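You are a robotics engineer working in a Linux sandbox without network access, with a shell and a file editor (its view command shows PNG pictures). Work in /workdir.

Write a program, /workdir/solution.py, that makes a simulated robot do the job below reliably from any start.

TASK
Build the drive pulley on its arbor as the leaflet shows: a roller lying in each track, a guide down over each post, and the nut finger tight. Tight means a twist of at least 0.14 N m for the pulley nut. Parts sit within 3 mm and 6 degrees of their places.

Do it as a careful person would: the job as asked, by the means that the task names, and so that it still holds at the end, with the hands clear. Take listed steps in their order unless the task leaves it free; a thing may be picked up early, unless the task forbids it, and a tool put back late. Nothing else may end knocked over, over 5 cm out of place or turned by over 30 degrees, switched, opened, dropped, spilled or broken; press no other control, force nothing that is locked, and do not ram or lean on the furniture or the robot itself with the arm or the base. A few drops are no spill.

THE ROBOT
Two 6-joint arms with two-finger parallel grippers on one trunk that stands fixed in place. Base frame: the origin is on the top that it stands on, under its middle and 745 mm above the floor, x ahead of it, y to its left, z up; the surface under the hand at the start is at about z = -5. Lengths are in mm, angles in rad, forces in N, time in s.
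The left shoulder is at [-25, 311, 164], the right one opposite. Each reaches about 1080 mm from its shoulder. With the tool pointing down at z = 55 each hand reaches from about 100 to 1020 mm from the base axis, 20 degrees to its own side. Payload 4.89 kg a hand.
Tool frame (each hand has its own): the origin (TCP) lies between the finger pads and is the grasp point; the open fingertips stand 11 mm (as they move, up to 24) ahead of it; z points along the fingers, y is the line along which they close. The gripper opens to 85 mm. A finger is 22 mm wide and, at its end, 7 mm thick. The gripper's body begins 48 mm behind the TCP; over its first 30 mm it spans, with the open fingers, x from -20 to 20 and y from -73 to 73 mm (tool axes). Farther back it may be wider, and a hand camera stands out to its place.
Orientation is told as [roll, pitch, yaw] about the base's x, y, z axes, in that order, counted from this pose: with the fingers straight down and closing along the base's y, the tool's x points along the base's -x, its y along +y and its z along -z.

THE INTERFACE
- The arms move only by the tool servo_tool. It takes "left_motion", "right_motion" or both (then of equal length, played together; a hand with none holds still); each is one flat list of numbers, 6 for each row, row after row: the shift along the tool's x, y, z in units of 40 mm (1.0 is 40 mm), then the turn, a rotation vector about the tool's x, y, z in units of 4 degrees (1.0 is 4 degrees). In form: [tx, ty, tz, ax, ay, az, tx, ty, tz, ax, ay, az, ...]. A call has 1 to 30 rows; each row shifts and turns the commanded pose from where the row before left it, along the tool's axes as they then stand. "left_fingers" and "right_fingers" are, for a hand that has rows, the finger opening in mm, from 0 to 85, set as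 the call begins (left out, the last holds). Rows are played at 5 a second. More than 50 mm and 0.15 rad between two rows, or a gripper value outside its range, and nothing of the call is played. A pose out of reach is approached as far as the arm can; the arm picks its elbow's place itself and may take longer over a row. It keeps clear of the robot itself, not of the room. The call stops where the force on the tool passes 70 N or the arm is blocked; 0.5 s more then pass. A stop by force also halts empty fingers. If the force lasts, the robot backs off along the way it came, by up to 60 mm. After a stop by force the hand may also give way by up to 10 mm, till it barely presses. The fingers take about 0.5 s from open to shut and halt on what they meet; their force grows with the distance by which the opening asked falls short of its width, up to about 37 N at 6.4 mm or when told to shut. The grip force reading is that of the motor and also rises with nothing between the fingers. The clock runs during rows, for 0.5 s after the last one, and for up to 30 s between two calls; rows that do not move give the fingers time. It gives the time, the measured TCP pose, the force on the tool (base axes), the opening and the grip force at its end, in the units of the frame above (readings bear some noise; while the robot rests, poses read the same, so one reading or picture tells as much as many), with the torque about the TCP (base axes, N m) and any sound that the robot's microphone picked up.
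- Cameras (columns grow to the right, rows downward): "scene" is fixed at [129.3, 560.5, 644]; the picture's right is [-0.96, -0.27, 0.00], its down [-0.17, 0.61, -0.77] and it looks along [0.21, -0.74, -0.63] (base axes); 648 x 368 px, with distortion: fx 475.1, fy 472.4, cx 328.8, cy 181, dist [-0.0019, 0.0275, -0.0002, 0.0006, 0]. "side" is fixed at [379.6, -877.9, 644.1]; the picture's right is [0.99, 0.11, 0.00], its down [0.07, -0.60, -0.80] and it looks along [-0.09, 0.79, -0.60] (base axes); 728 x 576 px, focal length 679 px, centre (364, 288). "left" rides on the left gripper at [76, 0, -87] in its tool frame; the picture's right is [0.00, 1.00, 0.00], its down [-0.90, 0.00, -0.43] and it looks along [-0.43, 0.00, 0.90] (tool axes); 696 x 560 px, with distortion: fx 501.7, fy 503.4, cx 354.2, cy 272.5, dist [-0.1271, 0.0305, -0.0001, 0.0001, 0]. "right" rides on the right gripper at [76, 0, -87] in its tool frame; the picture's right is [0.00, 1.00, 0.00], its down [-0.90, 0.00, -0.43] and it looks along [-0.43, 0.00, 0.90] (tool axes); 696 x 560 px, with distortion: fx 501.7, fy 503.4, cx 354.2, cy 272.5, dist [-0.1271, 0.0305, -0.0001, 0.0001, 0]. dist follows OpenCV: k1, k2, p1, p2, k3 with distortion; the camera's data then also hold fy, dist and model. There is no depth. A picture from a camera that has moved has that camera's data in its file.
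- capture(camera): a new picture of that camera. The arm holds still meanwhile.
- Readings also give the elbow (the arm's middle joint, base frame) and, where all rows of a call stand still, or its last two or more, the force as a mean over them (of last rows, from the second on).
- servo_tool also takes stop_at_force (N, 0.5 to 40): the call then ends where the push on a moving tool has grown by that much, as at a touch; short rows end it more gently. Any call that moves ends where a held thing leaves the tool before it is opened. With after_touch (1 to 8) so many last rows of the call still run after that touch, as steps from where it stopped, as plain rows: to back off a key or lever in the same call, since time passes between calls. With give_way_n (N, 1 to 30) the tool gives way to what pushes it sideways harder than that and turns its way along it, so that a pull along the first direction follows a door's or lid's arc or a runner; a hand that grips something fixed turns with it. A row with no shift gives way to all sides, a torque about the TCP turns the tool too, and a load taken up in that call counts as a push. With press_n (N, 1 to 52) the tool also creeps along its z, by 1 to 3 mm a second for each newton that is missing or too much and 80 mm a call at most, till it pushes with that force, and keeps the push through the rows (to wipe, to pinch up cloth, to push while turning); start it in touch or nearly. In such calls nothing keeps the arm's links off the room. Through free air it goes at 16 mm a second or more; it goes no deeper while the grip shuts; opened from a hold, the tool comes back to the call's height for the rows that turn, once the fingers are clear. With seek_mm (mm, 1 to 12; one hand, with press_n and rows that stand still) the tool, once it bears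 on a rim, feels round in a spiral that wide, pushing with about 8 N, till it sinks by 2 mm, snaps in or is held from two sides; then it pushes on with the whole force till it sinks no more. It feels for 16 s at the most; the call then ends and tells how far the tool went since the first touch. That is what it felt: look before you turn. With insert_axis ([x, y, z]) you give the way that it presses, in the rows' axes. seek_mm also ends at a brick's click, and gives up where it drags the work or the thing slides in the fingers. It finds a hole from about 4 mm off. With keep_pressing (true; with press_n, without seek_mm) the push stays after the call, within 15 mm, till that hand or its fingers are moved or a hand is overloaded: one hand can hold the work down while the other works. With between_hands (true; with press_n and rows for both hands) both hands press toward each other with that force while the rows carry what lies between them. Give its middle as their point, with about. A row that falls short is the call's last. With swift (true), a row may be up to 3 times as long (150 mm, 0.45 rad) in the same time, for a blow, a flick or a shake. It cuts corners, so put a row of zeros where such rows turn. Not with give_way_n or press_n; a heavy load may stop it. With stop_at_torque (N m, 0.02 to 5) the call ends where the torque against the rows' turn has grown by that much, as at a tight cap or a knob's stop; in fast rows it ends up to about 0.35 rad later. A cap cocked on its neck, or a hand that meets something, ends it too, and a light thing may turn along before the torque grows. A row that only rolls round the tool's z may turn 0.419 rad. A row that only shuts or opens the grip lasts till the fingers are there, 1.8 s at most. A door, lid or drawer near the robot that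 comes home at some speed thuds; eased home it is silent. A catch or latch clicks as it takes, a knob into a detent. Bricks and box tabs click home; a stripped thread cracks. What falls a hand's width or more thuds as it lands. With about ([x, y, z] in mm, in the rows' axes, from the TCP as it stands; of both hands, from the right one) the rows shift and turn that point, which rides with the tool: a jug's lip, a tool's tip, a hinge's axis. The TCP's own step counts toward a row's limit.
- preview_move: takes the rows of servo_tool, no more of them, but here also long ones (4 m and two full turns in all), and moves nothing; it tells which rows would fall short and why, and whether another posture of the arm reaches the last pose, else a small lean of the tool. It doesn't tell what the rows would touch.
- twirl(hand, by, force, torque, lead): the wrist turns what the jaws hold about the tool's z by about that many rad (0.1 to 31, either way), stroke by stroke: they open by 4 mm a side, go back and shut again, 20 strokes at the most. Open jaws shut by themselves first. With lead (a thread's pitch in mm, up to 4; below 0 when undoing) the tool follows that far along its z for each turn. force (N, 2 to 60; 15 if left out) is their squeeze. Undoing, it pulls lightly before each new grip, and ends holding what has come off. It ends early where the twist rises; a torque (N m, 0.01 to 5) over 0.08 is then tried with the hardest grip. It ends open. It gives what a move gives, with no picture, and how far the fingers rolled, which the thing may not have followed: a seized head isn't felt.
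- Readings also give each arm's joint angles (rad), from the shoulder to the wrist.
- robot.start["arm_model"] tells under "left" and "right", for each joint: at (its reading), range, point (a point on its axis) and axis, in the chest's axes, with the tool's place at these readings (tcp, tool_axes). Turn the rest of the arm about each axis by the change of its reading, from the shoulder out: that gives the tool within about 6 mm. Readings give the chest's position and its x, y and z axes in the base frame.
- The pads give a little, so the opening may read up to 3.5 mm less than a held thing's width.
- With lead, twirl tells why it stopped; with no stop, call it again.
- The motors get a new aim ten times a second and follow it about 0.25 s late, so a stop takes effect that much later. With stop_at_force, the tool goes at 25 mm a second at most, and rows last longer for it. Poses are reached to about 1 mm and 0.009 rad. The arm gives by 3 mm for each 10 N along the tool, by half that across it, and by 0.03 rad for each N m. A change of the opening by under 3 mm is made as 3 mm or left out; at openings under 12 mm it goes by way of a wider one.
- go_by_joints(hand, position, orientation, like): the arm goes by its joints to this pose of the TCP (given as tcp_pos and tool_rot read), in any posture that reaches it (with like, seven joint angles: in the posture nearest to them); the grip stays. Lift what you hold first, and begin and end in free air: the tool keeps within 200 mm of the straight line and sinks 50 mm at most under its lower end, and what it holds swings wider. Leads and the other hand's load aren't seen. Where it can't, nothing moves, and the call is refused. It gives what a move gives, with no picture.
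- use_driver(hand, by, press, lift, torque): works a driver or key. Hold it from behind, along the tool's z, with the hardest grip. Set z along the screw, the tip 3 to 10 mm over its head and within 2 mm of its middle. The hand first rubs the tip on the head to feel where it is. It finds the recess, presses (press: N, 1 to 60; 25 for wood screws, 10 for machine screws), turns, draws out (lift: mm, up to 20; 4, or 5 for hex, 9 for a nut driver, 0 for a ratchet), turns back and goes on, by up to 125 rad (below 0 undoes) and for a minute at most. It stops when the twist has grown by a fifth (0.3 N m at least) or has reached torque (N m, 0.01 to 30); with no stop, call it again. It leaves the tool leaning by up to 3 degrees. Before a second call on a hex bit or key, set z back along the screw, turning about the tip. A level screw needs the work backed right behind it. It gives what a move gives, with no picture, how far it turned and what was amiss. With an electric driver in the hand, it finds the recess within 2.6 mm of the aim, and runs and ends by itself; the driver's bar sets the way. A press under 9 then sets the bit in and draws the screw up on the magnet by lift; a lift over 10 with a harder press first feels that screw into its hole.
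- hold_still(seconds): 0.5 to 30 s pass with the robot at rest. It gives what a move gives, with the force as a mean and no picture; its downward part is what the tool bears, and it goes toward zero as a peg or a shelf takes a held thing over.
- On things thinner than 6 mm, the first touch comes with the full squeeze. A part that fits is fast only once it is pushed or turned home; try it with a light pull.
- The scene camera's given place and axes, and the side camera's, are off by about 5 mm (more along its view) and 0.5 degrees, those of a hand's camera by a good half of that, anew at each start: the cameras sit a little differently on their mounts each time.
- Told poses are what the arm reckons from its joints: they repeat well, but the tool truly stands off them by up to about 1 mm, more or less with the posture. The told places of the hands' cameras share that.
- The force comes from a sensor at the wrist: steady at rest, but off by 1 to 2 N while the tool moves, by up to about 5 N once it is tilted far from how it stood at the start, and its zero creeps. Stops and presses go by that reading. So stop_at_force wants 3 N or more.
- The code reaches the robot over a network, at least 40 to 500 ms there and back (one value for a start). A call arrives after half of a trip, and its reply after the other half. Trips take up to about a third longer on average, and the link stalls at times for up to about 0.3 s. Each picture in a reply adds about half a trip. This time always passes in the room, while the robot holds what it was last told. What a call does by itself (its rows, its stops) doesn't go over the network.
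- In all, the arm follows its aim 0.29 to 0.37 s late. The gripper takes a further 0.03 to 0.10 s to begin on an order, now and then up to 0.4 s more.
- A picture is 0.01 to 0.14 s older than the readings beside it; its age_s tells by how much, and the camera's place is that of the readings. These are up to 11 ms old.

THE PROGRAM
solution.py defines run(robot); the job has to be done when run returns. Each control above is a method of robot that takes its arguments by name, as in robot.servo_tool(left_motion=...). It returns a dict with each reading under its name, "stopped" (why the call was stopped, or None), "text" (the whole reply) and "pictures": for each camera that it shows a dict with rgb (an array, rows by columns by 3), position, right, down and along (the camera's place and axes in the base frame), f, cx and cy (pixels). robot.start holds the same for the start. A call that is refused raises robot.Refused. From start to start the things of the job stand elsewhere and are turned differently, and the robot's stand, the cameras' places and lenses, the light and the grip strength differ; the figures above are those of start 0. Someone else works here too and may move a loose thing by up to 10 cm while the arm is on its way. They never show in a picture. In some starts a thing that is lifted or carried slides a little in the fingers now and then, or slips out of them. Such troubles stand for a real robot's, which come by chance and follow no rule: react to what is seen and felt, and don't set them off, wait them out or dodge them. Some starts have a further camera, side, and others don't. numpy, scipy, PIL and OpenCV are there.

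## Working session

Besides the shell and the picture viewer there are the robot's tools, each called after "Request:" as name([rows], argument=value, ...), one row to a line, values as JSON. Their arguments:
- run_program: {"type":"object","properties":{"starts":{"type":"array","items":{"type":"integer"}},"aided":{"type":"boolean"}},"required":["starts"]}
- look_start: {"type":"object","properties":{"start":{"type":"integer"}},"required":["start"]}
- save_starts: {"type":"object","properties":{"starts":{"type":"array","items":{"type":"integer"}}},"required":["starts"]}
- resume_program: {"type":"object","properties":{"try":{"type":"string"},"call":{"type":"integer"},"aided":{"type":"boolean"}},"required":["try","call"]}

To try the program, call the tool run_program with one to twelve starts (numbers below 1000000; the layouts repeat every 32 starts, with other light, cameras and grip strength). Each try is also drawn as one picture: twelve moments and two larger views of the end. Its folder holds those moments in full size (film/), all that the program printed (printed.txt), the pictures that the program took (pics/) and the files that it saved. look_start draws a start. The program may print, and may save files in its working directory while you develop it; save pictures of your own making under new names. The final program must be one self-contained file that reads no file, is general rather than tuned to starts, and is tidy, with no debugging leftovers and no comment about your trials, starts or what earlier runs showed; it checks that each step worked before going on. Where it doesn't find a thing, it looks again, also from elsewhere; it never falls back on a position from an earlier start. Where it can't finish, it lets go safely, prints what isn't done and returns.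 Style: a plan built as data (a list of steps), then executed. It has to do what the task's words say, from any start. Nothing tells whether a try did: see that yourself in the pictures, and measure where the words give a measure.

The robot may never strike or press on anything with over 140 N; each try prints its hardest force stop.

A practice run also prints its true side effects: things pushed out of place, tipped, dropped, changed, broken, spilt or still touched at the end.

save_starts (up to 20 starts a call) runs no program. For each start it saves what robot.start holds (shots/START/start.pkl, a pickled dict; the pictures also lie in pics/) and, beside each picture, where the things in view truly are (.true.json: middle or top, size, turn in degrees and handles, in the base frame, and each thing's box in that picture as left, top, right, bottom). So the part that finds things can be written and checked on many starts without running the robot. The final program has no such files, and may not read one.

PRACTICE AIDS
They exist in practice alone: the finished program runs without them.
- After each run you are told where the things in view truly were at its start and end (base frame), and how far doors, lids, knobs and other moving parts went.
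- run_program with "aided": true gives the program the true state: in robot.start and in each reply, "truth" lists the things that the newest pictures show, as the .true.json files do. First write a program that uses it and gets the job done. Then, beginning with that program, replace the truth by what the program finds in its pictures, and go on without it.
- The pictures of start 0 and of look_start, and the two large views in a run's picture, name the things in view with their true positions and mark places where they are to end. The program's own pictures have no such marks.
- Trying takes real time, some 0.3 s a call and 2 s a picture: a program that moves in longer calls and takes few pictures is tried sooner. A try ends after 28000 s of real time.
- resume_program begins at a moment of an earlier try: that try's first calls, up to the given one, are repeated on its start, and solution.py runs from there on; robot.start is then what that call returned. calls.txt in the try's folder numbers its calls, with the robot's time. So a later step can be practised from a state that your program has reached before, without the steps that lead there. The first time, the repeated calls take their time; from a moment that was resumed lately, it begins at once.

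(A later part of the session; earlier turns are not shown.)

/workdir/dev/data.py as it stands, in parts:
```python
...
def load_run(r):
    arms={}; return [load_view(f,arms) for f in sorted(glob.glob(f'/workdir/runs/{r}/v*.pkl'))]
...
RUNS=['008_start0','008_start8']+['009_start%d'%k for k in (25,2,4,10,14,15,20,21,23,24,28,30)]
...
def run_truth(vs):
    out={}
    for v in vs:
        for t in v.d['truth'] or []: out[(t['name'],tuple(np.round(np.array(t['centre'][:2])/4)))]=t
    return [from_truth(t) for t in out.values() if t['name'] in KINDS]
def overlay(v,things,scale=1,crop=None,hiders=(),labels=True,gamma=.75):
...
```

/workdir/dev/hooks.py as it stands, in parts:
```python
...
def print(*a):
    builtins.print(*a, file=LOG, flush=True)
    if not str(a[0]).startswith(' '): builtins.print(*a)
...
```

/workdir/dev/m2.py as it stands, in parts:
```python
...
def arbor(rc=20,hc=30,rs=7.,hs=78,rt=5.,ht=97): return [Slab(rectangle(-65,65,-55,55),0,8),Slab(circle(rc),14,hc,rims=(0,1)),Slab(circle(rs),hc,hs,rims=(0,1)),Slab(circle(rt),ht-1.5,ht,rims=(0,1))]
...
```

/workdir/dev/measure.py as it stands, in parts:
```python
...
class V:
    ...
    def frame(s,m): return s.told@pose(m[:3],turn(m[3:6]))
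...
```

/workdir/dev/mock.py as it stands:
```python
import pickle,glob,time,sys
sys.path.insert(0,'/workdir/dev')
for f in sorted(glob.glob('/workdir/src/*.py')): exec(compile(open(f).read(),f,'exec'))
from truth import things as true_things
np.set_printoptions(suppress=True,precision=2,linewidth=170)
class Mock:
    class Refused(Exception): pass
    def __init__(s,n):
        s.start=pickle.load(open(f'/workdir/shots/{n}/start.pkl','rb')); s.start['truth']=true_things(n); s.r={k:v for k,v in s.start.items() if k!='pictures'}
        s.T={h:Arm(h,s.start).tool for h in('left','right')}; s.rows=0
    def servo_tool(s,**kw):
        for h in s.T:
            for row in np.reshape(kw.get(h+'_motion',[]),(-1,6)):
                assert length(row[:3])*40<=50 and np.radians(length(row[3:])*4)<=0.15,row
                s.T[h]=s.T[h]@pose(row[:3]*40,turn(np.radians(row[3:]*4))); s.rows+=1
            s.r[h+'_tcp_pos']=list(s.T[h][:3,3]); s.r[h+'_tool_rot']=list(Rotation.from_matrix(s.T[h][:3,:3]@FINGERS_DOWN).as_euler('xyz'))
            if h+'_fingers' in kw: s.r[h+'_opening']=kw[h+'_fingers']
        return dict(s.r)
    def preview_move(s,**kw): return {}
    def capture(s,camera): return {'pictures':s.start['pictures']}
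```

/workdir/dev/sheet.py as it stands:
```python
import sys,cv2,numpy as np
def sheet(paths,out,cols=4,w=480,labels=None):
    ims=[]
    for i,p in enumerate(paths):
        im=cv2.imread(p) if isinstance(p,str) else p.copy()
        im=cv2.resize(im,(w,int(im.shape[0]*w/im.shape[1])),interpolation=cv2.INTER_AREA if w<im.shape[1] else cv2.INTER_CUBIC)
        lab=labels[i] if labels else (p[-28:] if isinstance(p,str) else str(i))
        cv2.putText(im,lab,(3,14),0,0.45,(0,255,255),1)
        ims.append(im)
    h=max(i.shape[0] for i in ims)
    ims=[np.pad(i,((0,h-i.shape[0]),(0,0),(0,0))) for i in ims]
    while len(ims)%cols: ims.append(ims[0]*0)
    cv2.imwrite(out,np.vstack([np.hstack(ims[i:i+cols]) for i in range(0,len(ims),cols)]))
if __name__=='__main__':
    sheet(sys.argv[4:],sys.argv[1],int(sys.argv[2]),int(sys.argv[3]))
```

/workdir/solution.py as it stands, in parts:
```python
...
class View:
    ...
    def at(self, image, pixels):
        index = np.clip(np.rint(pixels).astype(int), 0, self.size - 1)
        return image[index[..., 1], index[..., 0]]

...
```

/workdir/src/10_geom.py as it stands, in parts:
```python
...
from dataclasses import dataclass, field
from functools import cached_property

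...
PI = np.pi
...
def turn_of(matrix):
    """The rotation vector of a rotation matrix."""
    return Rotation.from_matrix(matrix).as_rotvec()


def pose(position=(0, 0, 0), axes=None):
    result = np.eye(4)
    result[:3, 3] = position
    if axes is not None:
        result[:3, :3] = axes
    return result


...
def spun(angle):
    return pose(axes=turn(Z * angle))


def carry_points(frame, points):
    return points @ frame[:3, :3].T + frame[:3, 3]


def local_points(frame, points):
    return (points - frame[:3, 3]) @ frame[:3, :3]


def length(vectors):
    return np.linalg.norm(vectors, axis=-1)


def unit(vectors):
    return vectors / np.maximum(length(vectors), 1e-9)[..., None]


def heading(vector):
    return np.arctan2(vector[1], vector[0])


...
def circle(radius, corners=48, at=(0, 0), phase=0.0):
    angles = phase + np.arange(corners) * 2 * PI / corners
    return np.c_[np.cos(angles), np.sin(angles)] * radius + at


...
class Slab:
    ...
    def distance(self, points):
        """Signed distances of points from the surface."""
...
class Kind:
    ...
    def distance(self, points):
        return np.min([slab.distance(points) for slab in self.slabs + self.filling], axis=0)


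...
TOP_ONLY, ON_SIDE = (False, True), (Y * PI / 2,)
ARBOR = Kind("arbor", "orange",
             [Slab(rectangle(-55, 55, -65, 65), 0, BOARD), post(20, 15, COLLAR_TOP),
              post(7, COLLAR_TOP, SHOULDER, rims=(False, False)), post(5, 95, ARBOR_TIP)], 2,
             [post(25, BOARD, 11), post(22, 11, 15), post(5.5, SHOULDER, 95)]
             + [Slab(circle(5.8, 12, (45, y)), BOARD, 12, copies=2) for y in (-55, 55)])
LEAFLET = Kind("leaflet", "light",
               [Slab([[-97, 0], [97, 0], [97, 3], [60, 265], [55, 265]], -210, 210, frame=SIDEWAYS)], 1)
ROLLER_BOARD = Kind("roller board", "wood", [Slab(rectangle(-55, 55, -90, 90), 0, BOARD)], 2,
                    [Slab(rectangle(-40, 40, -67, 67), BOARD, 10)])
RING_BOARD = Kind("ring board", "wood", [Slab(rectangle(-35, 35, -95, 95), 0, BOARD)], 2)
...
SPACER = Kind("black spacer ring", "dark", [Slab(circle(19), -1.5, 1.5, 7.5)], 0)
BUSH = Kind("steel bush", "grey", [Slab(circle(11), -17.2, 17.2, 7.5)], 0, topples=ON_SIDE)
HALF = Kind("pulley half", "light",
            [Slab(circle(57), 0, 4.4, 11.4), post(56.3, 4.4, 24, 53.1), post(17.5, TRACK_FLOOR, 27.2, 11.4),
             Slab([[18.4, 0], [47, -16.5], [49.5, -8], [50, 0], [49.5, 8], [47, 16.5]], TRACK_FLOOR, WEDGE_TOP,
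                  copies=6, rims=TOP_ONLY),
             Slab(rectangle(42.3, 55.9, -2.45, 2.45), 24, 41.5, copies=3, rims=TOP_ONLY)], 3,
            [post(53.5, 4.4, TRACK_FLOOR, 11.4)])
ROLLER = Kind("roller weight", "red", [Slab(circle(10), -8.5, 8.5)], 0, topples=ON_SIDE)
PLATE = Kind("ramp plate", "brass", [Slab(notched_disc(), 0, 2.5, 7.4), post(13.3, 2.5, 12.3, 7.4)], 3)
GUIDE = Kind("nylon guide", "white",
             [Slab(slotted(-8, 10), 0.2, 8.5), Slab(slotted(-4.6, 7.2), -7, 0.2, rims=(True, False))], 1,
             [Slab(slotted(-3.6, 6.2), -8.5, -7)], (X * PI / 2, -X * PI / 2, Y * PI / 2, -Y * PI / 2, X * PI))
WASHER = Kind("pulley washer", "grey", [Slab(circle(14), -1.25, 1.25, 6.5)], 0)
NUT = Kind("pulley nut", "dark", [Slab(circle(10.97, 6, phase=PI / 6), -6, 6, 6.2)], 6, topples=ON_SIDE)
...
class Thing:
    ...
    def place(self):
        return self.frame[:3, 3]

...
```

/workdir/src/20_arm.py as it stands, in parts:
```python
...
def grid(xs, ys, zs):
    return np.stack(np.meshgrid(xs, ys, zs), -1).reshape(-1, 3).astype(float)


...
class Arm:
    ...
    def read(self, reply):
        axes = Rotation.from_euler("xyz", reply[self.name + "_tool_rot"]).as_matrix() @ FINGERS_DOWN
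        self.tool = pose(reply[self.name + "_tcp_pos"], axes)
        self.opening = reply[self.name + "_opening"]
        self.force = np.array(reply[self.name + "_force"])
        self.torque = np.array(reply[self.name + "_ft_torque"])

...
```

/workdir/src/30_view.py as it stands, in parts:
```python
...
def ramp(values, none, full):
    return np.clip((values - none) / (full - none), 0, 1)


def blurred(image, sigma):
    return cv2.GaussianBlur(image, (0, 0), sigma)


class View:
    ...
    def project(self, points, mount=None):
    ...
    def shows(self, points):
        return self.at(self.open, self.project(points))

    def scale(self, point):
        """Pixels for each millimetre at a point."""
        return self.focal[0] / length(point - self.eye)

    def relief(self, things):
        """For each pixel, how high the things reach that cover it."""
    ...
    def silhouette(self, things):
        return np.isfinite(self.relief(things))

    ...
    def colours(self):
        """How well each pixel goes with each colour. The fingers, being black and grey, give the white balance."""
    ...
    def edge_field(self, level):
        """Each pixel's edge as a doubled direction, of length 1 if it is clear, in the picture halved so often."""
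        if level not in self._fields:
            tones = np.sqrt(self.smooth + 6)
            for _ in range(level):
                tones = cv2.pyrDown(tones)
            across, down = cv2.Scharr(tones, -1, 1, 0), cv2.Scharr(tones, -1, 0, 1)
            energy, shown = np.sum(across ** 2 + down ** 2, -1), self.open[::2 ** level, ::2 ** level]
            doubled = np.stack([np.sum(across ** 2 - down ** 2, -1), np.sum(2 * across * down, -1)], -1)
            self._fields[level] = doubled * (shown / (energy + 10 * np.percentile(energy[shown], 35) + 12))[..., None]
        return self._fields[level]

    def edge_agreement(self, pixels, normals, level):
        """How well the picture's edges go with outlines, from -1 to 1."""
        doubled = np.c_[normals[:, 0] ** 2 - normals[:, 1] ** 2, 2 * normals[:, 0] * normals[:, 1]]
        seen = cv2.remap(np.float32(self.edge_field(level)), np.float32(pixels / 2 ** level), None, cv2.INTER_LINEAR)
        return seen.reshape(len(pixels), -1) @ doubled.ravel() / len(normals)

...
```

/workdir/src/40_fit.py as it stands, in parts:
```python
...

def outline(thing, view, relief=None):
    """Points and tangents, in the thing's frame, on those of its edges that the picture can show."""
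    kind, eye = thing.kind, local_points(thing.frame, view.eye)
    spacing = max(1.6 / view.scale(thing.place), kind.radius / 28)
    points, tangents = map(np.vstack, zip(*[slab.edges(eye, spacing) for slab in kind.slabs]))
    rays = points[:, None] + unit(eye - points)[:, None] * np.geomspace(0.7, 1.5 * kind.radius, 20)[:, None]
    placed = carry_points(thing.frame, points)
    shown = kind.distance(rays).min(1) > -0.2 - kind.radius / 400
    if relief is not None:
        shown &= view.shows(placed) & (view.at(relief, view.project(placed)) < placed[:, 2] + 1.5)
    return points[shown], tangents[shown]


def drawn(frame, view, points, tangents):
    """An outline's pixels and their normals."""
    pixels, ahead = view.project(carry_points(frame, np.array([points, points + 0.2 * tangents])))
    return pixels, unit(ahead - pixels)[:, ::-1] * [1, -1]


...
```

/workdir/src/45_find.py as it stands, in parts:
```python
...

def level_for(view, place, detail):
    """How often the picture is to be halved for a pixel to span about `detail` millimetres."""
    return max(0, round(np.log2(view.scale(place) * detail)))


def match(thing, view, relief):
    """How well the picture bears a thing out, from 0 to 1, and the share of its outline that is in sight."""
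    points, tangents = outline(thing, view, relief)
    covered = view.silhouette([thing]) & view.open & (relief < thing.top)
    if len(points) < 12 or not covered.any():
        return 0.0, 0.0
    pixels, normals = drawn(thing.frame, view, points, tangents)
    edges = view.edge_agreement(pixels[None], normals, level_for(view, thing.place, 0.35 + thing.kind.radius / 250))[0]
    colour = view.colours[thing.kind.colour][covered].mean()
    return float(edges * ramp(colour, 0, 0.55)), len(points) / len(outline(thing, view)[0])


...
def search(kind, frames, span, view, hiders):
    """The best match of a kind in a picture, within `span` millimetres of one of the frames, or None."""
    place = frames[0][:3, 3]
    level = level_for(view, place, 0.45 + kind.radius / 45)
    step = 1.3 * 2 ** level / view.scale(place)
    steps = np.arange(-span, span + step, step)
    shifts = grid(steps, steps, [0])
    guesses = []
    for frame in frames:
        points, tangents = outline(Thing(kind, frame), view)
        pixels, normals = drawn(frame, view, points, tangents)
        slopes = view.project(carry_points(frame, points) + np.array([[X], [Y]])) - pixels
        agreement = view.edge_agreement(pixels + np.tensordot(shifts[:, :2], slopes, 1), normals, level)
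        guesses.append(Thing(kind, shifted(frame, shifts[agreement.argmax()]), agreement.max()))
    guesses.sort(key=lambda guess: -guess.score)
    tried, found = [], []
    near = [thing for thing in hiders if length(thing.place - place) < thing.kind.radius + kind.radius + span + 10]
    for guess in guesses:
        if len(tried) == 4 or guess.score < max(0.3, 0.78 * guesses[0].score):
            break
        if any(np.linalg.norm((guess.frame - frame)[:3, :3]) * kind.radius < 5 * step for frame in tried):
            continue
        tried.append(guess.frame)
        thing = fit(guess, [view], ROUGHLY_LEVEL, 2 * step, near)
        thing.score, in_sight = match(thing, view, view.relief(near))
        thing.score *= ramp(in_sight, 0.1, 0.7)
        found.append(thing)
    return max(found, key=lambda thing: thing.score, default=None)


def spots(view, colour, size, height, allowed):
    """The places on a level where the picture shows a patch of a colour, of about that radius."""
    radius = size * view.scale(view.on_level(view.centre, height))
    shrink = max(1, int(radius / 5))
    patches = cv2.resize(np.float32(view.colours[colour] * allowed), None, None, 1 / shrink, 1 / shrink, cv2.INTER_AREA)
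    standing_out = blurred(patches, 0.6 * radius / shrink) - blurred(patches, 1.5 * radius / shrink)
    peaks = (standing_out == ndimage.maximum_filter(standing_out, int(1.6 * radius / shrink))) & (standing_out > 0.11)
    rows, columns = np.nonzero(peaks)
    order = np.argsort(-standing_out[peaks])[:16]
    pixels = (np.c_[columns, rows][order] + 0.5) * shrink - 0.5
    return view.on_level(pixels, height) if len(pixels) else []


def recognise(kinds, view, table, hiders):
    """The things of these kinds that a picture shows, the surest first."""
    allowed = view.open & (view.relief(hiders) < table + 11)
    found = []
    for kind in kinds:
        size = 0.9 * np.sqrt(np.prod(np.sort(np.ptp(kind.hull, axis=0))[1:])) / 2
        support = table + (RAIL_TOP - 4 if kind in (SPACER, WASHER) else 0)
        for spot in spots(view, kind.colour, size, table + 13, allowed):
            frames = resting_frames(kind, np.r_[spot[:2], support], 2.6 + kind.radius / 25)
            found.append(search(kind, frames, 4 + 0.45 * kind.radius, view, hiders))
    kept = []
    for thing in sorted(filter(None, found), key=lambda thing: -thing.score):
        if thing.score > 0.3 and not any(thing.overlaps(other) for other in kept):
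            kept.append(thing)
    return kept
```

View /workdir/view/a.png

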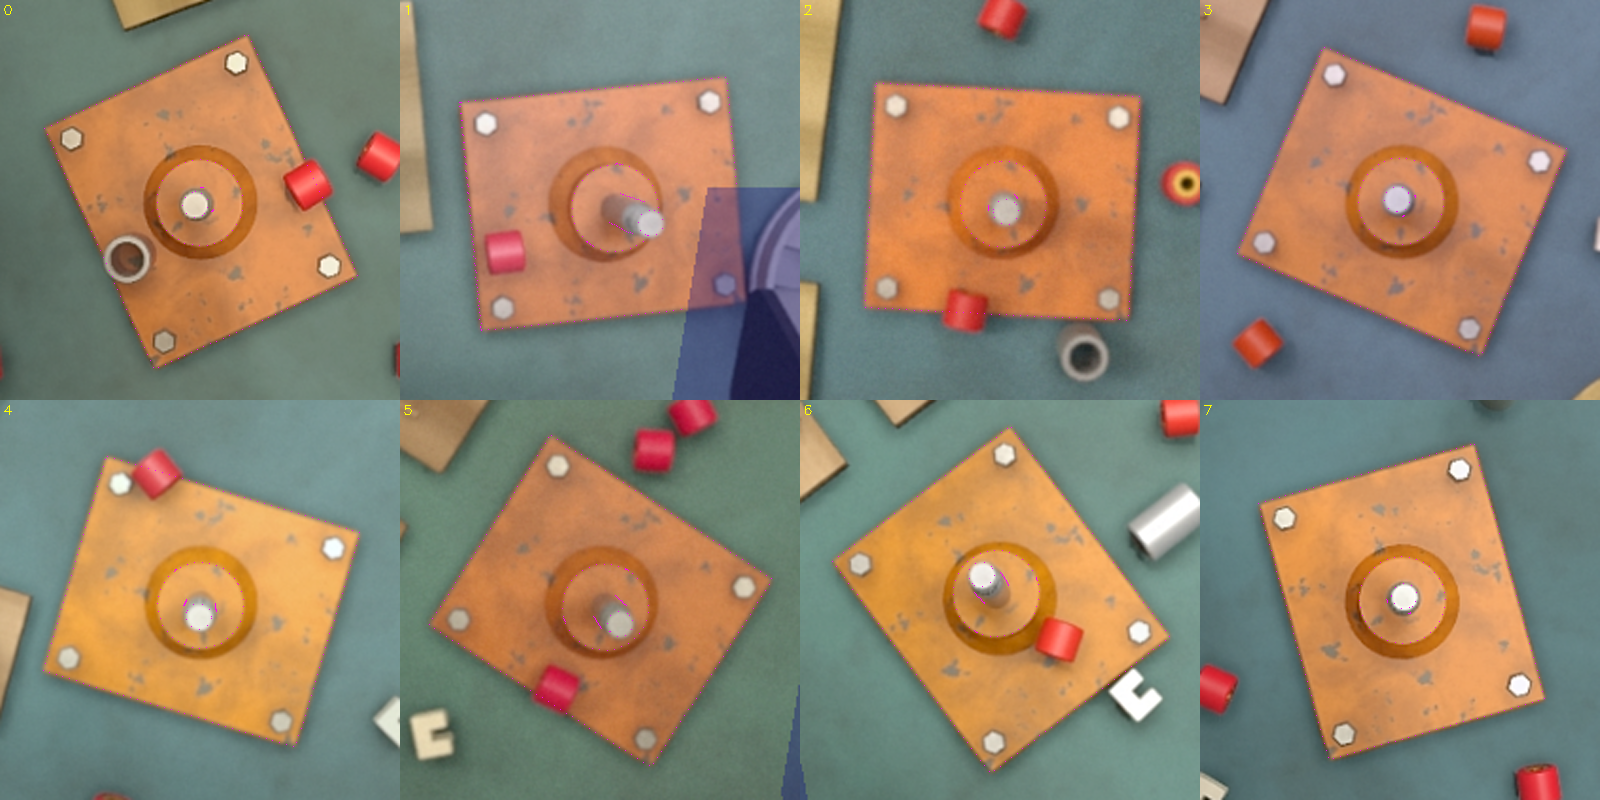

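```bash
cd /workdir && cat > dev/ev.py <<'E'
from data import *
cv2.setNumThreads(1)
ims=[]; labs=[]
SMALL=[ROLLER,GUIDE,NUT,BUSH,WASHER,SPACER]; BIG=[HALF,PLATE]; BOARDS=[RING_BOARD,ROLLER_BOARD]
good={};bad={}
for r in RUNS[int(sys.argv[1])::2]:
    vs=load_run(r); T=run_truth(vs); lf=[t for t in T if t.kind is LEAFLET][0]; tz=lf.place[2]; t0=time.time()
    a=recognise([ARBOR],vs[0],tz,[])[0]; arm=vs[0].arm; a.frame[2,3]=tz
    for reach in(6,3,1): a=fit(a,[v for v in vs if v.arm is arm],ON_LEVEL,reach,arm=arm)
    if a.frame[0,0]<0: a.frame=a.frame@spun(PI)
    L=search(LEAFLET,[a.frame@pose([310,y,0])@spun(w) for y in(-160,0,160) for w in np.arange(-.45,.46,.05)],90,vs[1],[])
    print(r,'leaflet %.2f'%L.score,(L.place-lf.place).round(),np.degrees(turn_of(L.frame[:3,:3].T@lf.frame[:3,:3])[2]).round(1),end=' '); t0=time.time()
    for v in vs:
        f=recognise(BOARDS,v,tz,[a,L]); big=recognise(BIG,v,tz,[a,L]); f+=big+recognise(SMALL,v,tz,[a,L]+big)
        for t in f:
            m=[u for u in T if u.kind is t.kind and length((u.place-t.place)[:2])<9]
            if t.kind in BOARDS and not any(u.kind is t.kind for u in T): continue
            (good if m else bad).setdefault(t.kind.name,[]).append(t.score)
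            if not m and t.score>.4: ims.append(overlay(v,[t],crop=(t.place,t.kind.radius+20,200))); labs.append('FP %s %.2f'%(t.kind.name[-10:],t.score))
        for u in T:
            if u.kind is not LEAFLET and v.shows(carry_points(u.frame,u.kind.hull)).all() and v.at(v.relief([L]),v.project(u.place))<0 and not any(u.kind is t.kind and length((u.place-t.place)[:2])<9 for t in f):
                ims.append(overlay(v,f,crop=(u.place,u.kind.radius+20,200))); labs.append('miss '+u.kind.name[-10:]+r[9:]+v.name[-6:-4])
    print('%.1f s/view'%((time.time()-t0)/len(vs)))
for k in good: print(k,len(good[k]),np.percentile(good[k],[0,10,50]),'bad',np.sort(bad.get(k,[]))[::-1][:8],len(bad.get(k,[])))
print(len(ims)); sheet(ims[:40],'/workdir/view/%s.png'%'ab'[int(sys.argv[1])],8,200,labs)
E
export OPENBLAS_NUM_THREADS=1; (python dev/ev.py 0 > /tmp/o0 2>&1 & python dev/ev.py 1 > /tmp/o1 2>&1; wait); cat /tmp/o0 /tmp/o1
```

```text
008_start0 leaflet 0.59 [ 0. -2.  0.] -0.2 5.0 s/view
Traceback (most recent call last):
  File "/workdir/dev/ev.py", line 12, in <module>
    print(r,'leaflet %.2f'%L.score,(L.place-lf.place).round(),np.degrees(turn_of(L.frame[:3,:3].T@lf.frame[:3,:3])[2]).round(1),end=' '); t0=time.time()
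                           ^^^^^^^
AttributeError: 'NoneType' object has no attribute 'score'
Traceback (most recent call last):
  File "/workdir/dev/ev.py", line 12, in <module>
    print(r,'leaflet %.2f'%L.score,(L.place-lf.place).round(),np.degrees(turn_of(L.frame[:3,:3].T@lf.frame[:3,:3])[2]).round(1),end=' '); t0=time.time()
                           ^^^^^^^
AttributeError: 'NoneType' object has no attribute 'score'
```

View /workdir/view/a.png

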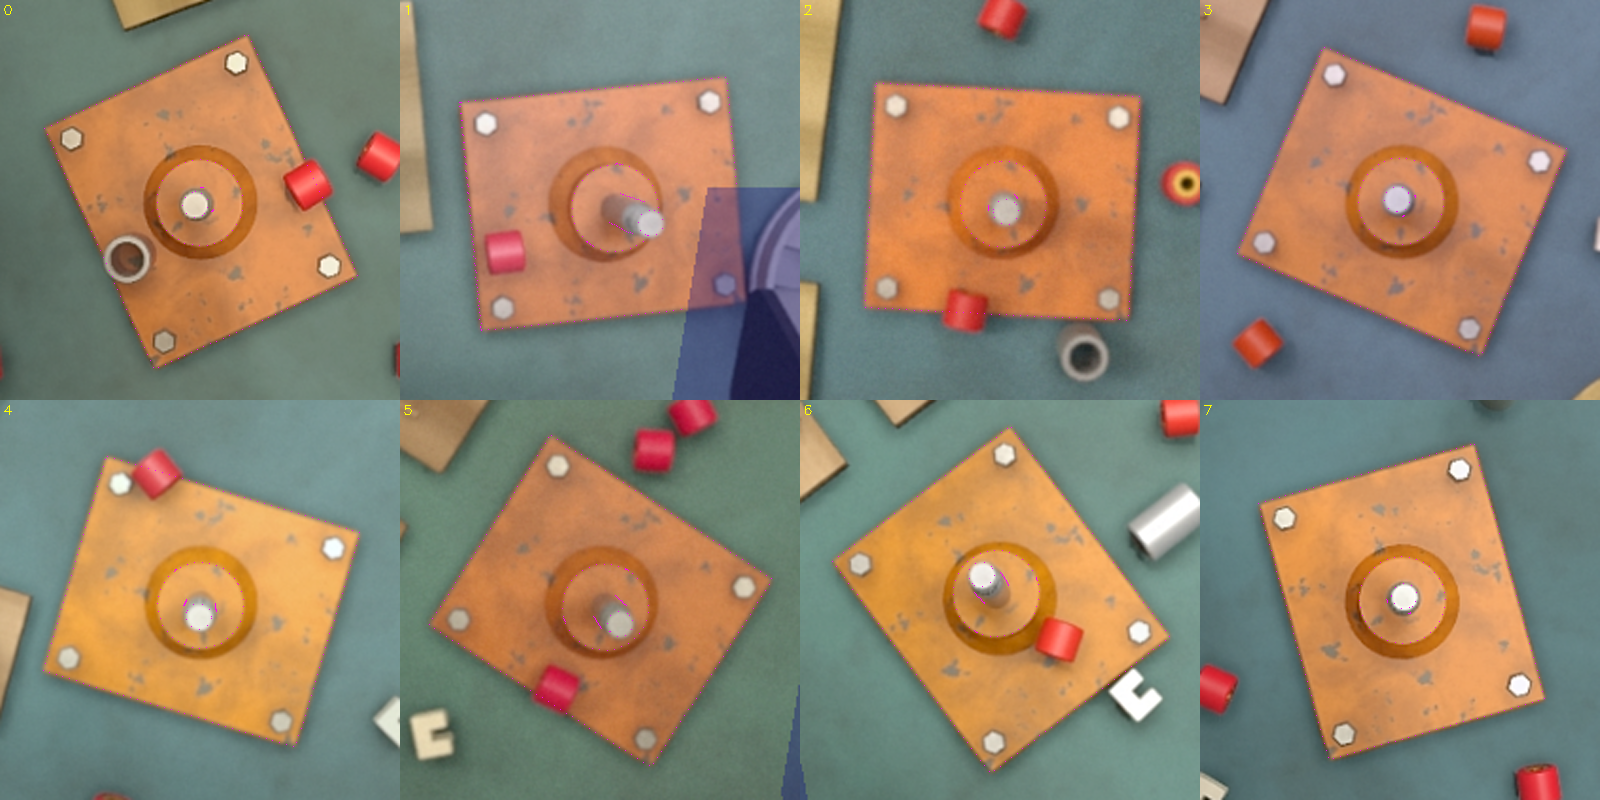

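```bash
cd /workdir && cat >> src/45_find.py <<'E'


def find_leaflet(views, arbor):
    """The leaflet, which stands somewhere behind the arbor, by its border against the mat, or None."""
    foot, slope = np.linspace([-97, -200, 0], [-97, 200, 0], 16), np.linspace([-92, 0, 9], [-10, 0, 152], 8)
    border = np.vstack([foot, slope + 210 * Y, slope - 210 * Y])
    outward = 11 * np.repeat([-X, -X, Y, -Y], 8, axis=0)
    frames = np.array([arbor.frame @ pose(place, axes) for axes in map(turn, np.arange(-0.6, 0.61, 0.04)[:, None] * Z)
                       for place in grid(np.arange(200, 440, 12), np.arange(-264, 270, 12), [0])])
    scores = np.zeros(len(frames))
    for view, (point, way) in itertools.product(views, zip(border, outward)):
        pixels = view.project(np.array([frames[:, :3] @ np.r_[point + side * way, 1] for side in (1, -1)]))
        outside, inside = view.at(view.colours["mat"], pixels)
        scores += (outside - inside) * view.at(view.open, pixels).all(0)
    if scores.max() < 12:
        return None
    mean = frames[scores > 0.93 * scores.max()].mean(0)
    return fit(Thing(LEAFLET, pose(mean[:3, 3]) @ spun(heading(mean[:3, 0]))), views, ON_LEVEL, 10)
E
python - <<'E'
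s=open('/workdir/dev/ev.py').read()
import re
s=re.sub(r"L=search\(.*\n","L=find_leaflet(vs[:2],a)\n",s)
open('/workdir/dev/ev.py','w').write(s)
E
cat > dev/ev.sh <<'E'
export OPENBLAS_NUM_THREADS=1; cd /workdir; (python dev/ev.py 0 > /tmp/o0 2>&1 & python dev/ev.py 1 > /tmp/o1 2>&1; wait); cat /tmp/o0 /tmp/o1
E
sh dev/ev.sh
```

```text
008_start0 leaflet 0.00 [ 0. -2.  0.] -0.2 4.8 s/view
009_start25 leaflet 0.00 [ 31. -18.   0.] 0.4 5.0 s/view
009_start4 leaflet 0.00 [-1. -8.  0.] -0.5 10.3 s/view
009_start14 leaflet 0.00 [ 4. -2.  0.] 0.1 6.0 s/view
009_start20 leaflet 0.00 [ 1. -2.  0.] -0.4 7.0 s/view
009_start23 leaflet 0.00 [ 2. -3.  0.] -0.4 6.1 s/view
009_start28 leaflet 0.00 [ 2. -2.  0.] -0.5 6.8 s/view
roller board 25 [0.82 0.83 0.93] bad [0.59 0.55 0.53 0.53 0.5  0.35 0.33] 7
ring board 22 [0.45 0.72 0.95] bad [0.73 0.63 0.46 0.45 0.4  0.31 0.3 ] 7
ramp plate 28 [0.41 0.68 0.85] bad [] 0
steel bush 27 [0.46 0.55 0.74] bad [0.74 0.7  0.66 0.65 0.65 0.62 0.6  0.6 ] 83
pulley washer 29 [0.4  0.77 0.92] bad [0.53 0.31 0.31] 3
black spacer ring 28 [0.62 0.7  0.75] bad [] 0
nylon guide 67 [0.52 0.63 0.73] bad [0.67 0.62 0.61 0.6  0.54 0.53 0.5  0.5 ] 23
roller weight 168 [0.31 0.64 0.73] bad [0.65 0.61] 2
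pulley nut 32 [0.56 0.66 0.73] bad [0.79 0.7  0.67 0.66 0.66 0.64 0.64 0.64] 69
pulley half 17 [0.44 0.51 0.57] bad [] 0
154
008_start8 leaflet 0.00 [0. 5. 0.] -0.5 5.7 s/view
009_start2 leaflet 0.00 [-0.  3.  0.] 0.1 5.3 s/view
009_start10 leaflet 0.00 [ 1. -1.  0.] -0.1 8.6 s/view
009_start15 leaflet 0.00 [ 3. -3.  0.] 0.4 5.8 s/view
009_start21 leaflet 0.00 [ 4. -1.  0.] -0.1 6.2 s/view
009_start24 leaflet 0.00 [ 2. -4.  0.] 0.4 5.8 s/view
009_start30 leaflet 0.00 [ 1. -5.  0.] 0.4 5.5 s/view
roller board 33 [0.63 0.78 0.93] bad [0.52 0.48 0.47 0.34] 4
black spacer ring 35 [0.54 0.72 0.76] bad [] 0
pulley washer 31 [0.52 0.78 0.88] bad [] 0
nylon guide 61 [0.56 0.64 0.73] bad [0.56 0.55 0.51 0.48 0.48 0.47 0.47 0.43] 22
roller weight 155 [0.52 0.66 0.72] bad [] 0
steel bush 23 [0.66 0.72 0.81] bad [0.69 0.69 0.61 0.61 0.56 0.53 0.53 0.52] 45
pulley half 22 [0.45 0.53 0.59] bad [] 0
ramp plate 19 [0.45 0.6  0.87] bad [] 0
pulley nut 15 [0.56 0.64 0.69] bad [0.83 0.82 0.81 0.81 0.74 0.7  0.65 0.61] 63
ring board 28 [0.43 0.6  0.93] bad [0.61 0.58] 2
102
```

View /workdir/view/a.png

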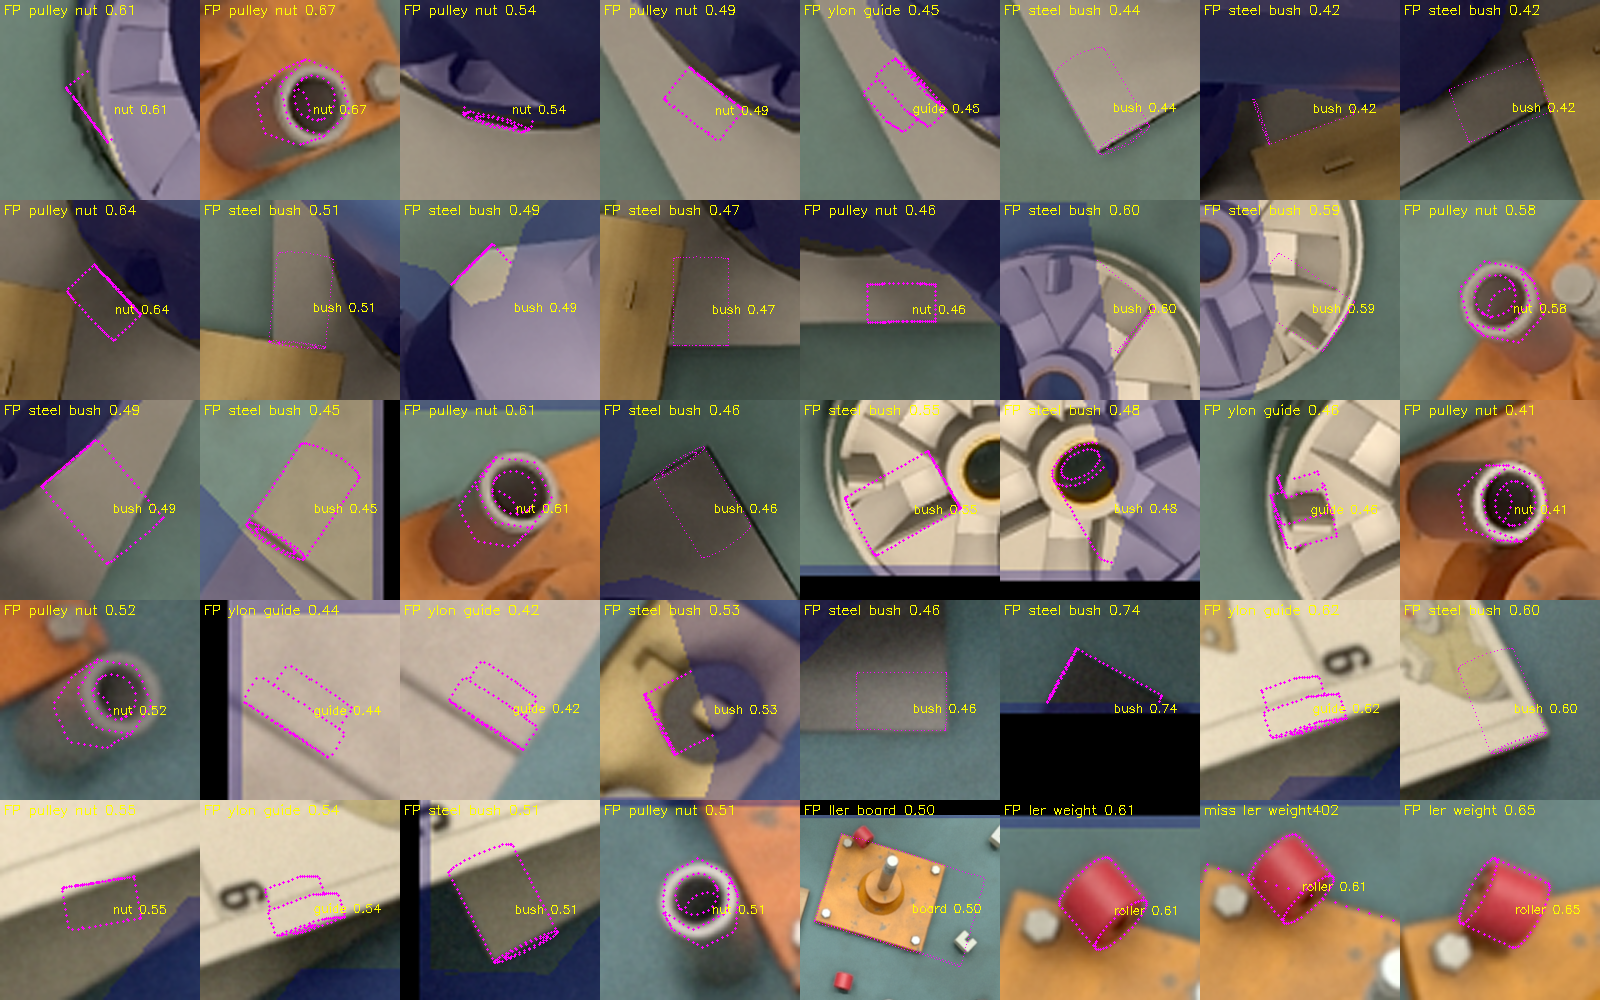

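```bash
cd /workdir && python - <<'E'
def sub(f,*pairs):
    s=open(f).read()
    for a,b in pairs:
        assert a in s,(f,a); s=s.replace(a,b)
    open(f,'w').write(s)
open('dev/ed.py','w').write('''def sub(f,*pairs):
    import glob
    f=glob.glob('/workdir/src/%s*'%f)[0] if f[0].isdigit() else f
    s=open(f).read()
    for a,b in zip(pairs[::2],pairs[1::2]):
        if isinstance(a,tuple):
            i=s.index(a[0]); j=s.index(a[1],i) if a[1] else len(s); s=s[:i]+b+s[j:]
        else:
            assert a in s,(f,a); s=s.replace(a,b)
    open(f,'w').write(s)
''')
E
cd dev && python - <<'E'
from ed import sub
sub('10','from functools import cached_property','from functools import cache, cached_property')
sub('30',"""            self._fields[level] = doubled * (shown / (energy + 10 * np.percentile(energy[shown], 35) + 12))[..., None]
""","""            faint = 10 * float(np.percentile(energy[shown], 35)) + 12
            self._fields[level] = doubled * (shown / (energy + faint))[..., None]
""",'''"""How well the picture's edges go with outlines, from -1 to 1."""''','''"""How well the picture's edges go with each point of some outlines, from -1 to 1."""''',
"np.float32(self.edge_field(level))","self.edge_field(level)",
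("        doubled = np.c_[normals","        seen = cv2.remap"),"        across, down = np.float32(normals).T\n",
"        return seen.reshape(len(pixels), -1) @ doubled.ravel() / len(normals)","        return seen[..., 0] * (across ** 2 - down ** 2) + seen[..., 1] * (2 * across * down)")
sub('40',("def outline","def drawn"),'''def visible_edges(kind, eye, spacing):
    """Points and tangents on those edges of a kind that it doesn't hide from an eye itself."""
    points, tangents = map(np.vstack, zip(*[slab.edges(eye, spacing) for slab in kind.slabs]))
    rays = points[:, None] + unit(eye - points)[:, None] * np.geomspace(0.7, 1.5 * kind.radius, 20)[:, None]
    shown = kind.distance(rays).min(1) > -0.2 - kind.radius / 400
    return points[shown], tangents[shown]


@cache
def rough_edges(kind, direction):
    return visible_edges(kind, 350 * unit(np.array(direction)), kind.radius / 18 + 1)


def outline(thing, view, relief=None):
    """Points and tangents, in the thing's frame, on its edges; with a relief, only those that nothing covers."""
    spacing = max(1.6 / view.scale(thing.place), thing.kind.radius / 28)
    points, tangents = visible_edges(thing.kind, local_points(thing.frame, view.eye), spacing)
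    if relief is None:
        return points, tangents
    placed = carry_points(thing.frame, points)
    shown = view.shows(placed) & (view.at(relief, view.project(placed)) < placed[:, 2] + 1.5)
    return points[shown], tangents[shown]


''')
sub('45',("    edges = view.edge_agreement(pixels[None]","    colour = view"),'''    level = level_for(view, thing.place, 0.35 + thing.kind.radius / 250)
    agreement = view.edge_agreement(pixels[None], normals, level)[0]
    sectors = np.array_split(agreement[np.argsort(heading((pixels - pixels.mean(0)).T))], 8)
    edges = np.average(np.sort([sector.mean() for sector in sectors]), weights=[3, 4, 4, 2, 1, 1, 1, 1])
''',
"""        points, tangents = outline(Thing(kind, frame), view)
""","""        points, tangents = rough_edges(kind, tuple(np.rint(12 * unit(local_points(frame, view.eye)))))
""",
"slopes, 1), normals, level)\n","slopes, 1), normals, level).mean(1)\n",
"thing.score *= ramp(in_sight, 0.1, 0.7)","thing.score *= ramp(in_sight, 0.1, 0.5 if kind.radius > 50 else 0.9)",
("    standing_out = blurred","    rows, columns"),'''    patches, radius = blurred(patches, 0.5 * radius / shrink), radius / shrink
    around = np.sort([ndimage.shift(patches, way, order=0) for way in circle(2 * radius, 12)], axis=0)
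    standing_out = patches - around[5:9].mean(0)
    peaks = (standing_out == ndimage.maximum_filter(standing_out, int(1.8 * radius))) & (standing_out > 0.25)
''',"int(radius / 5)","int(radius / 4)",
("    kept = []\n","\n\ndef find_leaflet"),'''    kept, taken = [], np.zeros_like(view.open)
    for thing in sorted(filter(None, found), key=lambda thing: -thing.score * thing.kind.radius ** 0.4):
        covered = view.silhouette([thing])
        if thing.score > LEAST_MATCH and taken[covered].mean() < 0.3:
            kept.append(thing)
            taken |= covered
    return kept
''',"def level_for","LEAST_MATCH = 0.33\n\n\ndef level_for")
sub('ev.py',"print(r,'leaflet %.2f'%L.score,","if length(L.place-lf.place)>12: cv2.imwrite('/workdir/view/c.png',overlay(vs[1],[L,lf]))\n    print(r,")
E
sh ev.sh
```

```text
008_start0 [ 0. -2.  0.] -0.2 2.5 s/view
009_start25 [ 31. -18.   0.] 0.4 2.0 s/view
009_start4 [-1. -8.  0.] -0.5 2.4 s/view
009_start14 [ 4. -2.  0.] 0.1 2.3 s/view
009_start20 [ 1. -2.  0.] -0.4 2.7 s/view
009_start23 [ 2. -3.  0.] -0.4 2.0 s/view
009_start28 [ 2. -2.  0.] -0.5 2.3 s/view
roller board 25 [0.74 0.76 0.92] bad [0.52 0.41] 2
ring board 22 [0.5  0.67 0.93] bad [0.64 0.56 0.5  0.47] 4
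ramp plate 28 [0.59 0.78 0.82] bad [] 0
steel bush 28 [0.33 0.42 0.59] bad [0.51 0.5  0.49 0.45 0.44 0.43 0.42 0.4 ] 27
black spacer ring 28 [0.38 0.56 0.7 ] bad [] 0
pulley washer 28 [0.45 0.74 0.9 ] bad [0.62 0.38] 2
roller weight 163 [0.35 0.49 0.66] bad [0.49 0.46] 2
nylon guide 65 [0.37 0.51 0.67] bad [0.54 0.48 0.47 0.44 0.38 0.34] 6
pulley nut 31 [0.42 0.57 0.67] bad [0.52 0.5  0.49 0.48 0.44 0.43 0.42 0.42] 20
pulley half 17 [0.46 0.51 0.55] bad [] 0
42
008_start8 [0. 5. 0.] -0.5 2.7 s/view
009_start2 [-0.  3.  0.] 0.1 2.2 s/view
009_start10 [ 1. -1.  0.] -0.1 2.3 s/view
009_start15 [ 3. -3.  0.] 0.4 2.1 s/view
009_start21 [ 4. -1.  0.] -0.1 1.9 s/view
009_start24 [ 2. -4.  0.] 0.4 2.0 s/view
009_start30 [ 1. -5.  0.] 0.3 1.9 s/view
roller board 33 [0.59 0.8  0.92] bad [0.6  0.38 0.34] 3
black spacer ring 35 [0.36 0.66 0.72] bad [] 0
pulley washer 31 [0.38 0.72 0.85] bad [] 0
nylon guide 61 [0.42 0.54 0.67] bad [] 0
steel bush 23 [0.57 0.64 0.72] bad [0.43 0.41 0.41 0.41 0.4  0.37 0.35 0.35] 10
roller weight 155 [0.35 0.52 0.66] bad [] 0
pulley half 22 [0.48 0.49 0.55] bad [] 0
ramp plate 19 [0.63 0.77 0.84] bad [] 0
pulley nut 15 [0.47 0.54 0.61] bad [0.7  0.47 0.43 0.42 0.42 0.41 0.41 0.39] 15
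ring board 30 [0.59 0.7  0.92] bad [0.51] 1
16
```

View /workdir/view/a.png

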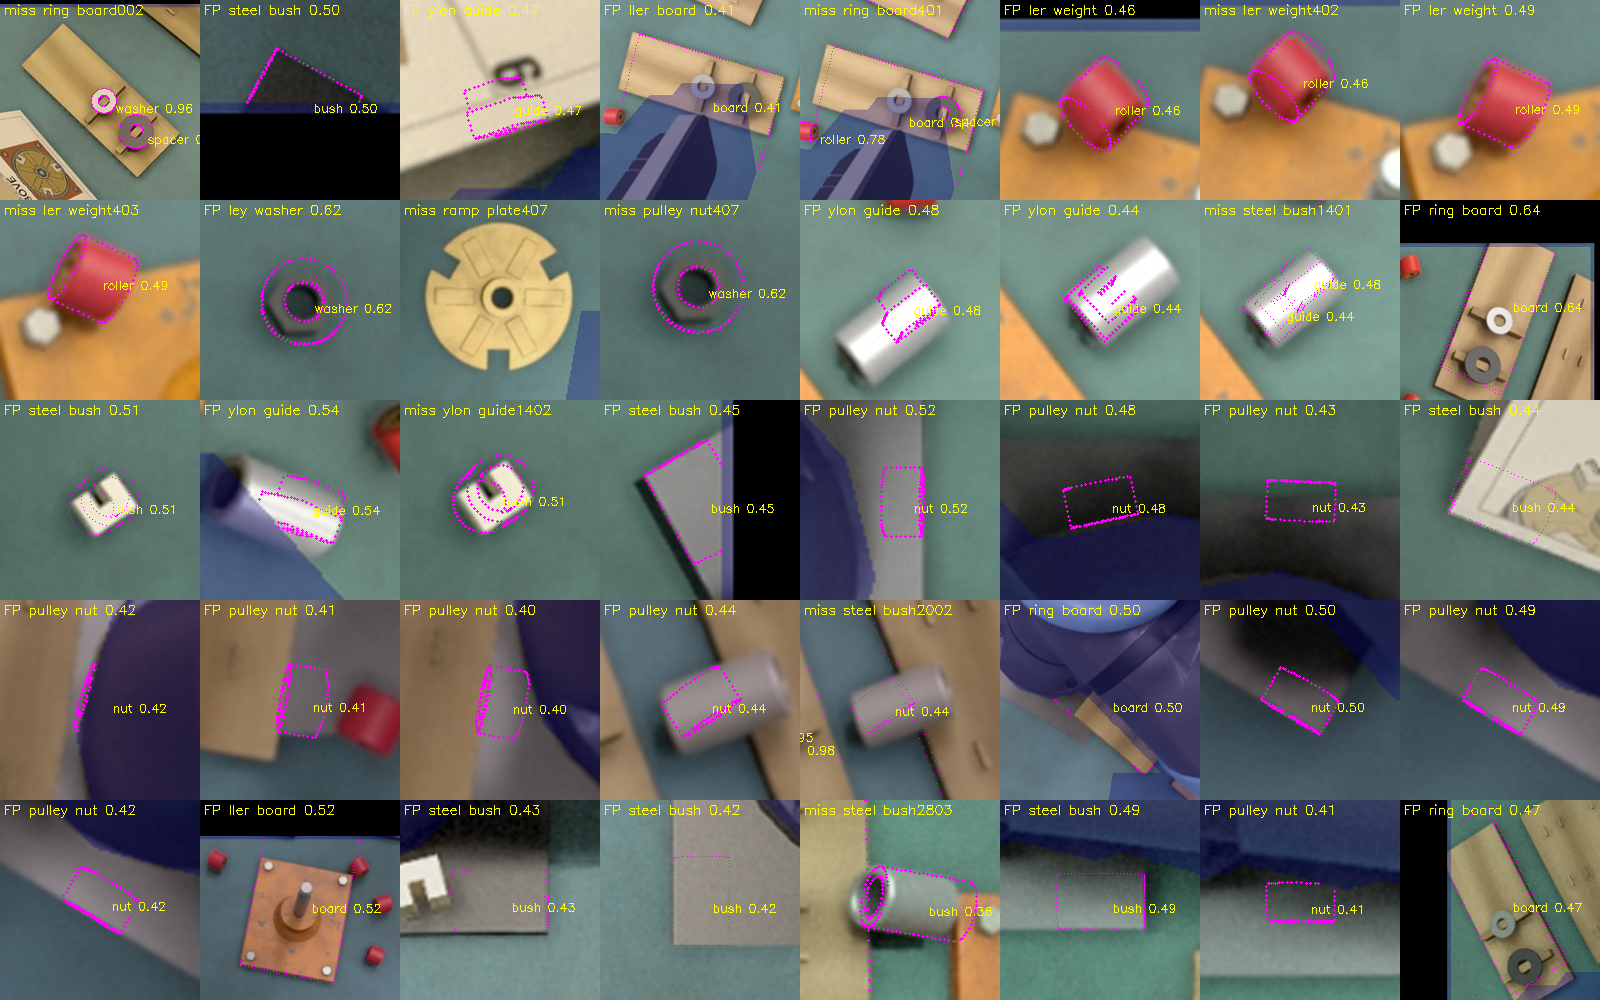

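View /workdir/view/c.png

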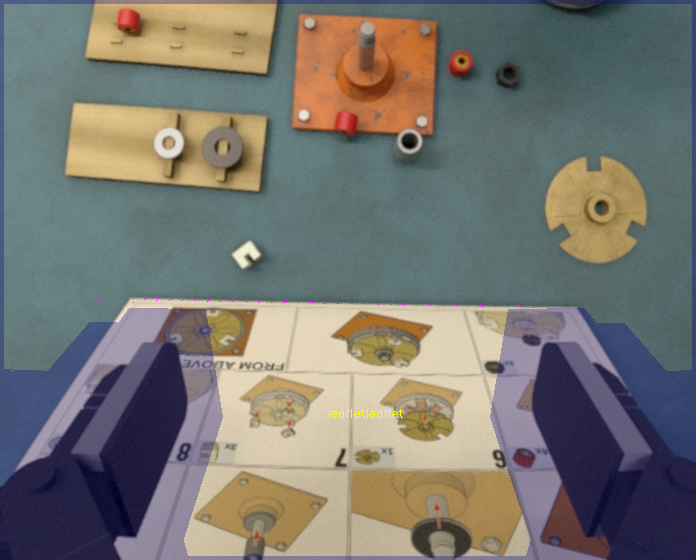

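```bash
cd /workdir/dev && python - <<'E'
from ed import sub
sub('10',"TOP_ONLY, ON_SIDE = (False, True), (Y * PI / 2,)","TOP_ONLY = (False, True)\nON_SIDE, PROPPED = Y * PI / 2, Y * 1.2",
"7.5)], 0, topples=ON_SIDE)","7.5)], 0, topples=(ON_SIDE, PROPPED))","8.5)], 0, topples=ON_SIDE)","8.5)], 0, topples=(ON_SIDE, PROPPED))","6, topples=ON_SIDE)","6, topples=(ON_SIDE,))",
"Y * PI / 2, -Y * PI / 2, X * PI))","ON_SIDE, -ON_SIDE, X * PI))")
sub('45',("def match","def resting_frames"),'''def match(thing, view, relief):
    """How well the picture bears a thing out, from 0 to 1: it wants edges all round, and its colour standing out."""
    kind = thing.kind
    points, tangents = outline(thing, view, relief)
    free, covered = view.open & (relief < thing.top), view.silhouette([thing])
    around = cv2.dilate(np.uint8(covered), None, iterations=int(2 + 3 * view.scale(thing.place))) > covered
    if len(points) < 12 or not (covered & free).any() or not (around & free).any():
        return 0.0
    pixels, normals = drawn(thing.frame, view, points, tangents)
    agreement = view.edge_agreement(pixels[None], normals, level_for(view, thing.place, 0.35 + kind.radius / 250))[0]
    sectors = heading((pixels - view.project(thing.place)).T) // (PI / 4)
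    by_sector = np.sort([agreement[sectors == sector].mean() for sector in np.unique(sectors)])
    edges = np.average(by_sector, weights=[3, 4, 3, 2, 1, 1, 1, 1, 1][:len(by_sector)])
    colour = view.colours[kind.colour]
    standing_out = colour[covered & free].mean() - 0.7 * colour[around & free].mean()
    in_sight = len(points) / len(outline(thing, view)[0])
    return float(edges * ramp(standing_out, -0.1, 0.6) * ramp(in_sight, 0.1, 0.6 if kind.radius > 50 else 0.85))


''',
"        folds = 2 if topple.any() and kind.folds != 1 else kind.folds\n","        folds = kind.folds if not topple.any() else 1 + (topple is ON_SIDE and kind.folds != 1)\n",
("        thing = fit(guess","        found.append(thing)"),"""        thing = fit(guess, [view], MAYBE_LEANING if kind.topples else ROUGHLY_LEVEL, 2 * step, near)
        thing.score = match(thing, view, view.relief(near))
""")
sub('40',"ROUGHLY_LEVEL = UPRIGHT * [1, 1, 0.15, 1, 1, 1]\n","ROUGHLY_LEVEL, MAYBE_LEANING = UPRIGHT * [1, 1, 0.15, 1, 1, 1], ANYHOW * [1, 1, 0.15, 0.1, 0.1, 1]\n")
sub('30',("                \"brass\"","\n\n    def edge_field"),'''                "brass": ramp(blue + 1.5 * np.maximum(warm, 0.05), -0.04, -0.14) * (1 - mat),
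                "wood": ramp(blue, -0.13, -0.22) * ramp(warm, 0.45, 0.33) * ramp(warm, 0.02, 0.08)}''')
E
sh ev.sh | grep -v s/view
```

```text
roller board 26 [0.78 0.82 0.93] bad [0.37 0.36 0.33] 3
ring board 22 [0.54 0.67 0.95] bad [0.77 0.61 0.58 0.52 0.51 0.5  0.37] 7
ramp plate 28 [0.5  0.72 0.83] bad [] 0
steel bush 32 [0.39 0.55 0.62] bad [0.52 0.51 0.5  0.5  0.49 0.48 0.48 0.47] 33
black spacer ring 28 [0.34 0.57 0.71] bad [] 0
pulley washer 29 [0.33 0.69 0.89] bad [0.37] 1
roller weight 164 [0.41 0.59 0.71] bad [0.54] 1
nylon guide 66 [0.4  0.52 0.69] bad [0.55 0.41] 2
pulley nut 32 [0.41 0.57 0.68] bad [0.42 0.35] 2
pulley half 17 [0.48 0.52 0.55] bad [] 0
32
roller board 32 [0.52 0.78 0.93] bad [0.59 0.41] 2
black spacer ring 35 [0.42 0.68 0.72] bad [] 0
nylon guide 61 [0.45 0.57 0.7 ] bad [] 0
pulley washer 31 [0.41 0.73 0.85] bad [] 0
roller weight 155 [0.42 0.6  0.7 ] bad [] 0
steel bush 24 [0.52 0.59 0.69] bad [0.49 0.49 0.43 0.43 0.42 0.4  0.4  0.39] 14
pulley half 22 [0.41 0.5  0.56] bad [] 0
ramp plate 19 [0.5  0.7  0.83] bad [] 0
pulley nut 15 [0.48 0.55 0.65] bad [0.53 0.45 0.43 0.4  0.34] 5
ring board 30 [0.5  0.66 0.92] bad [0.85 0.47] 2
17
```

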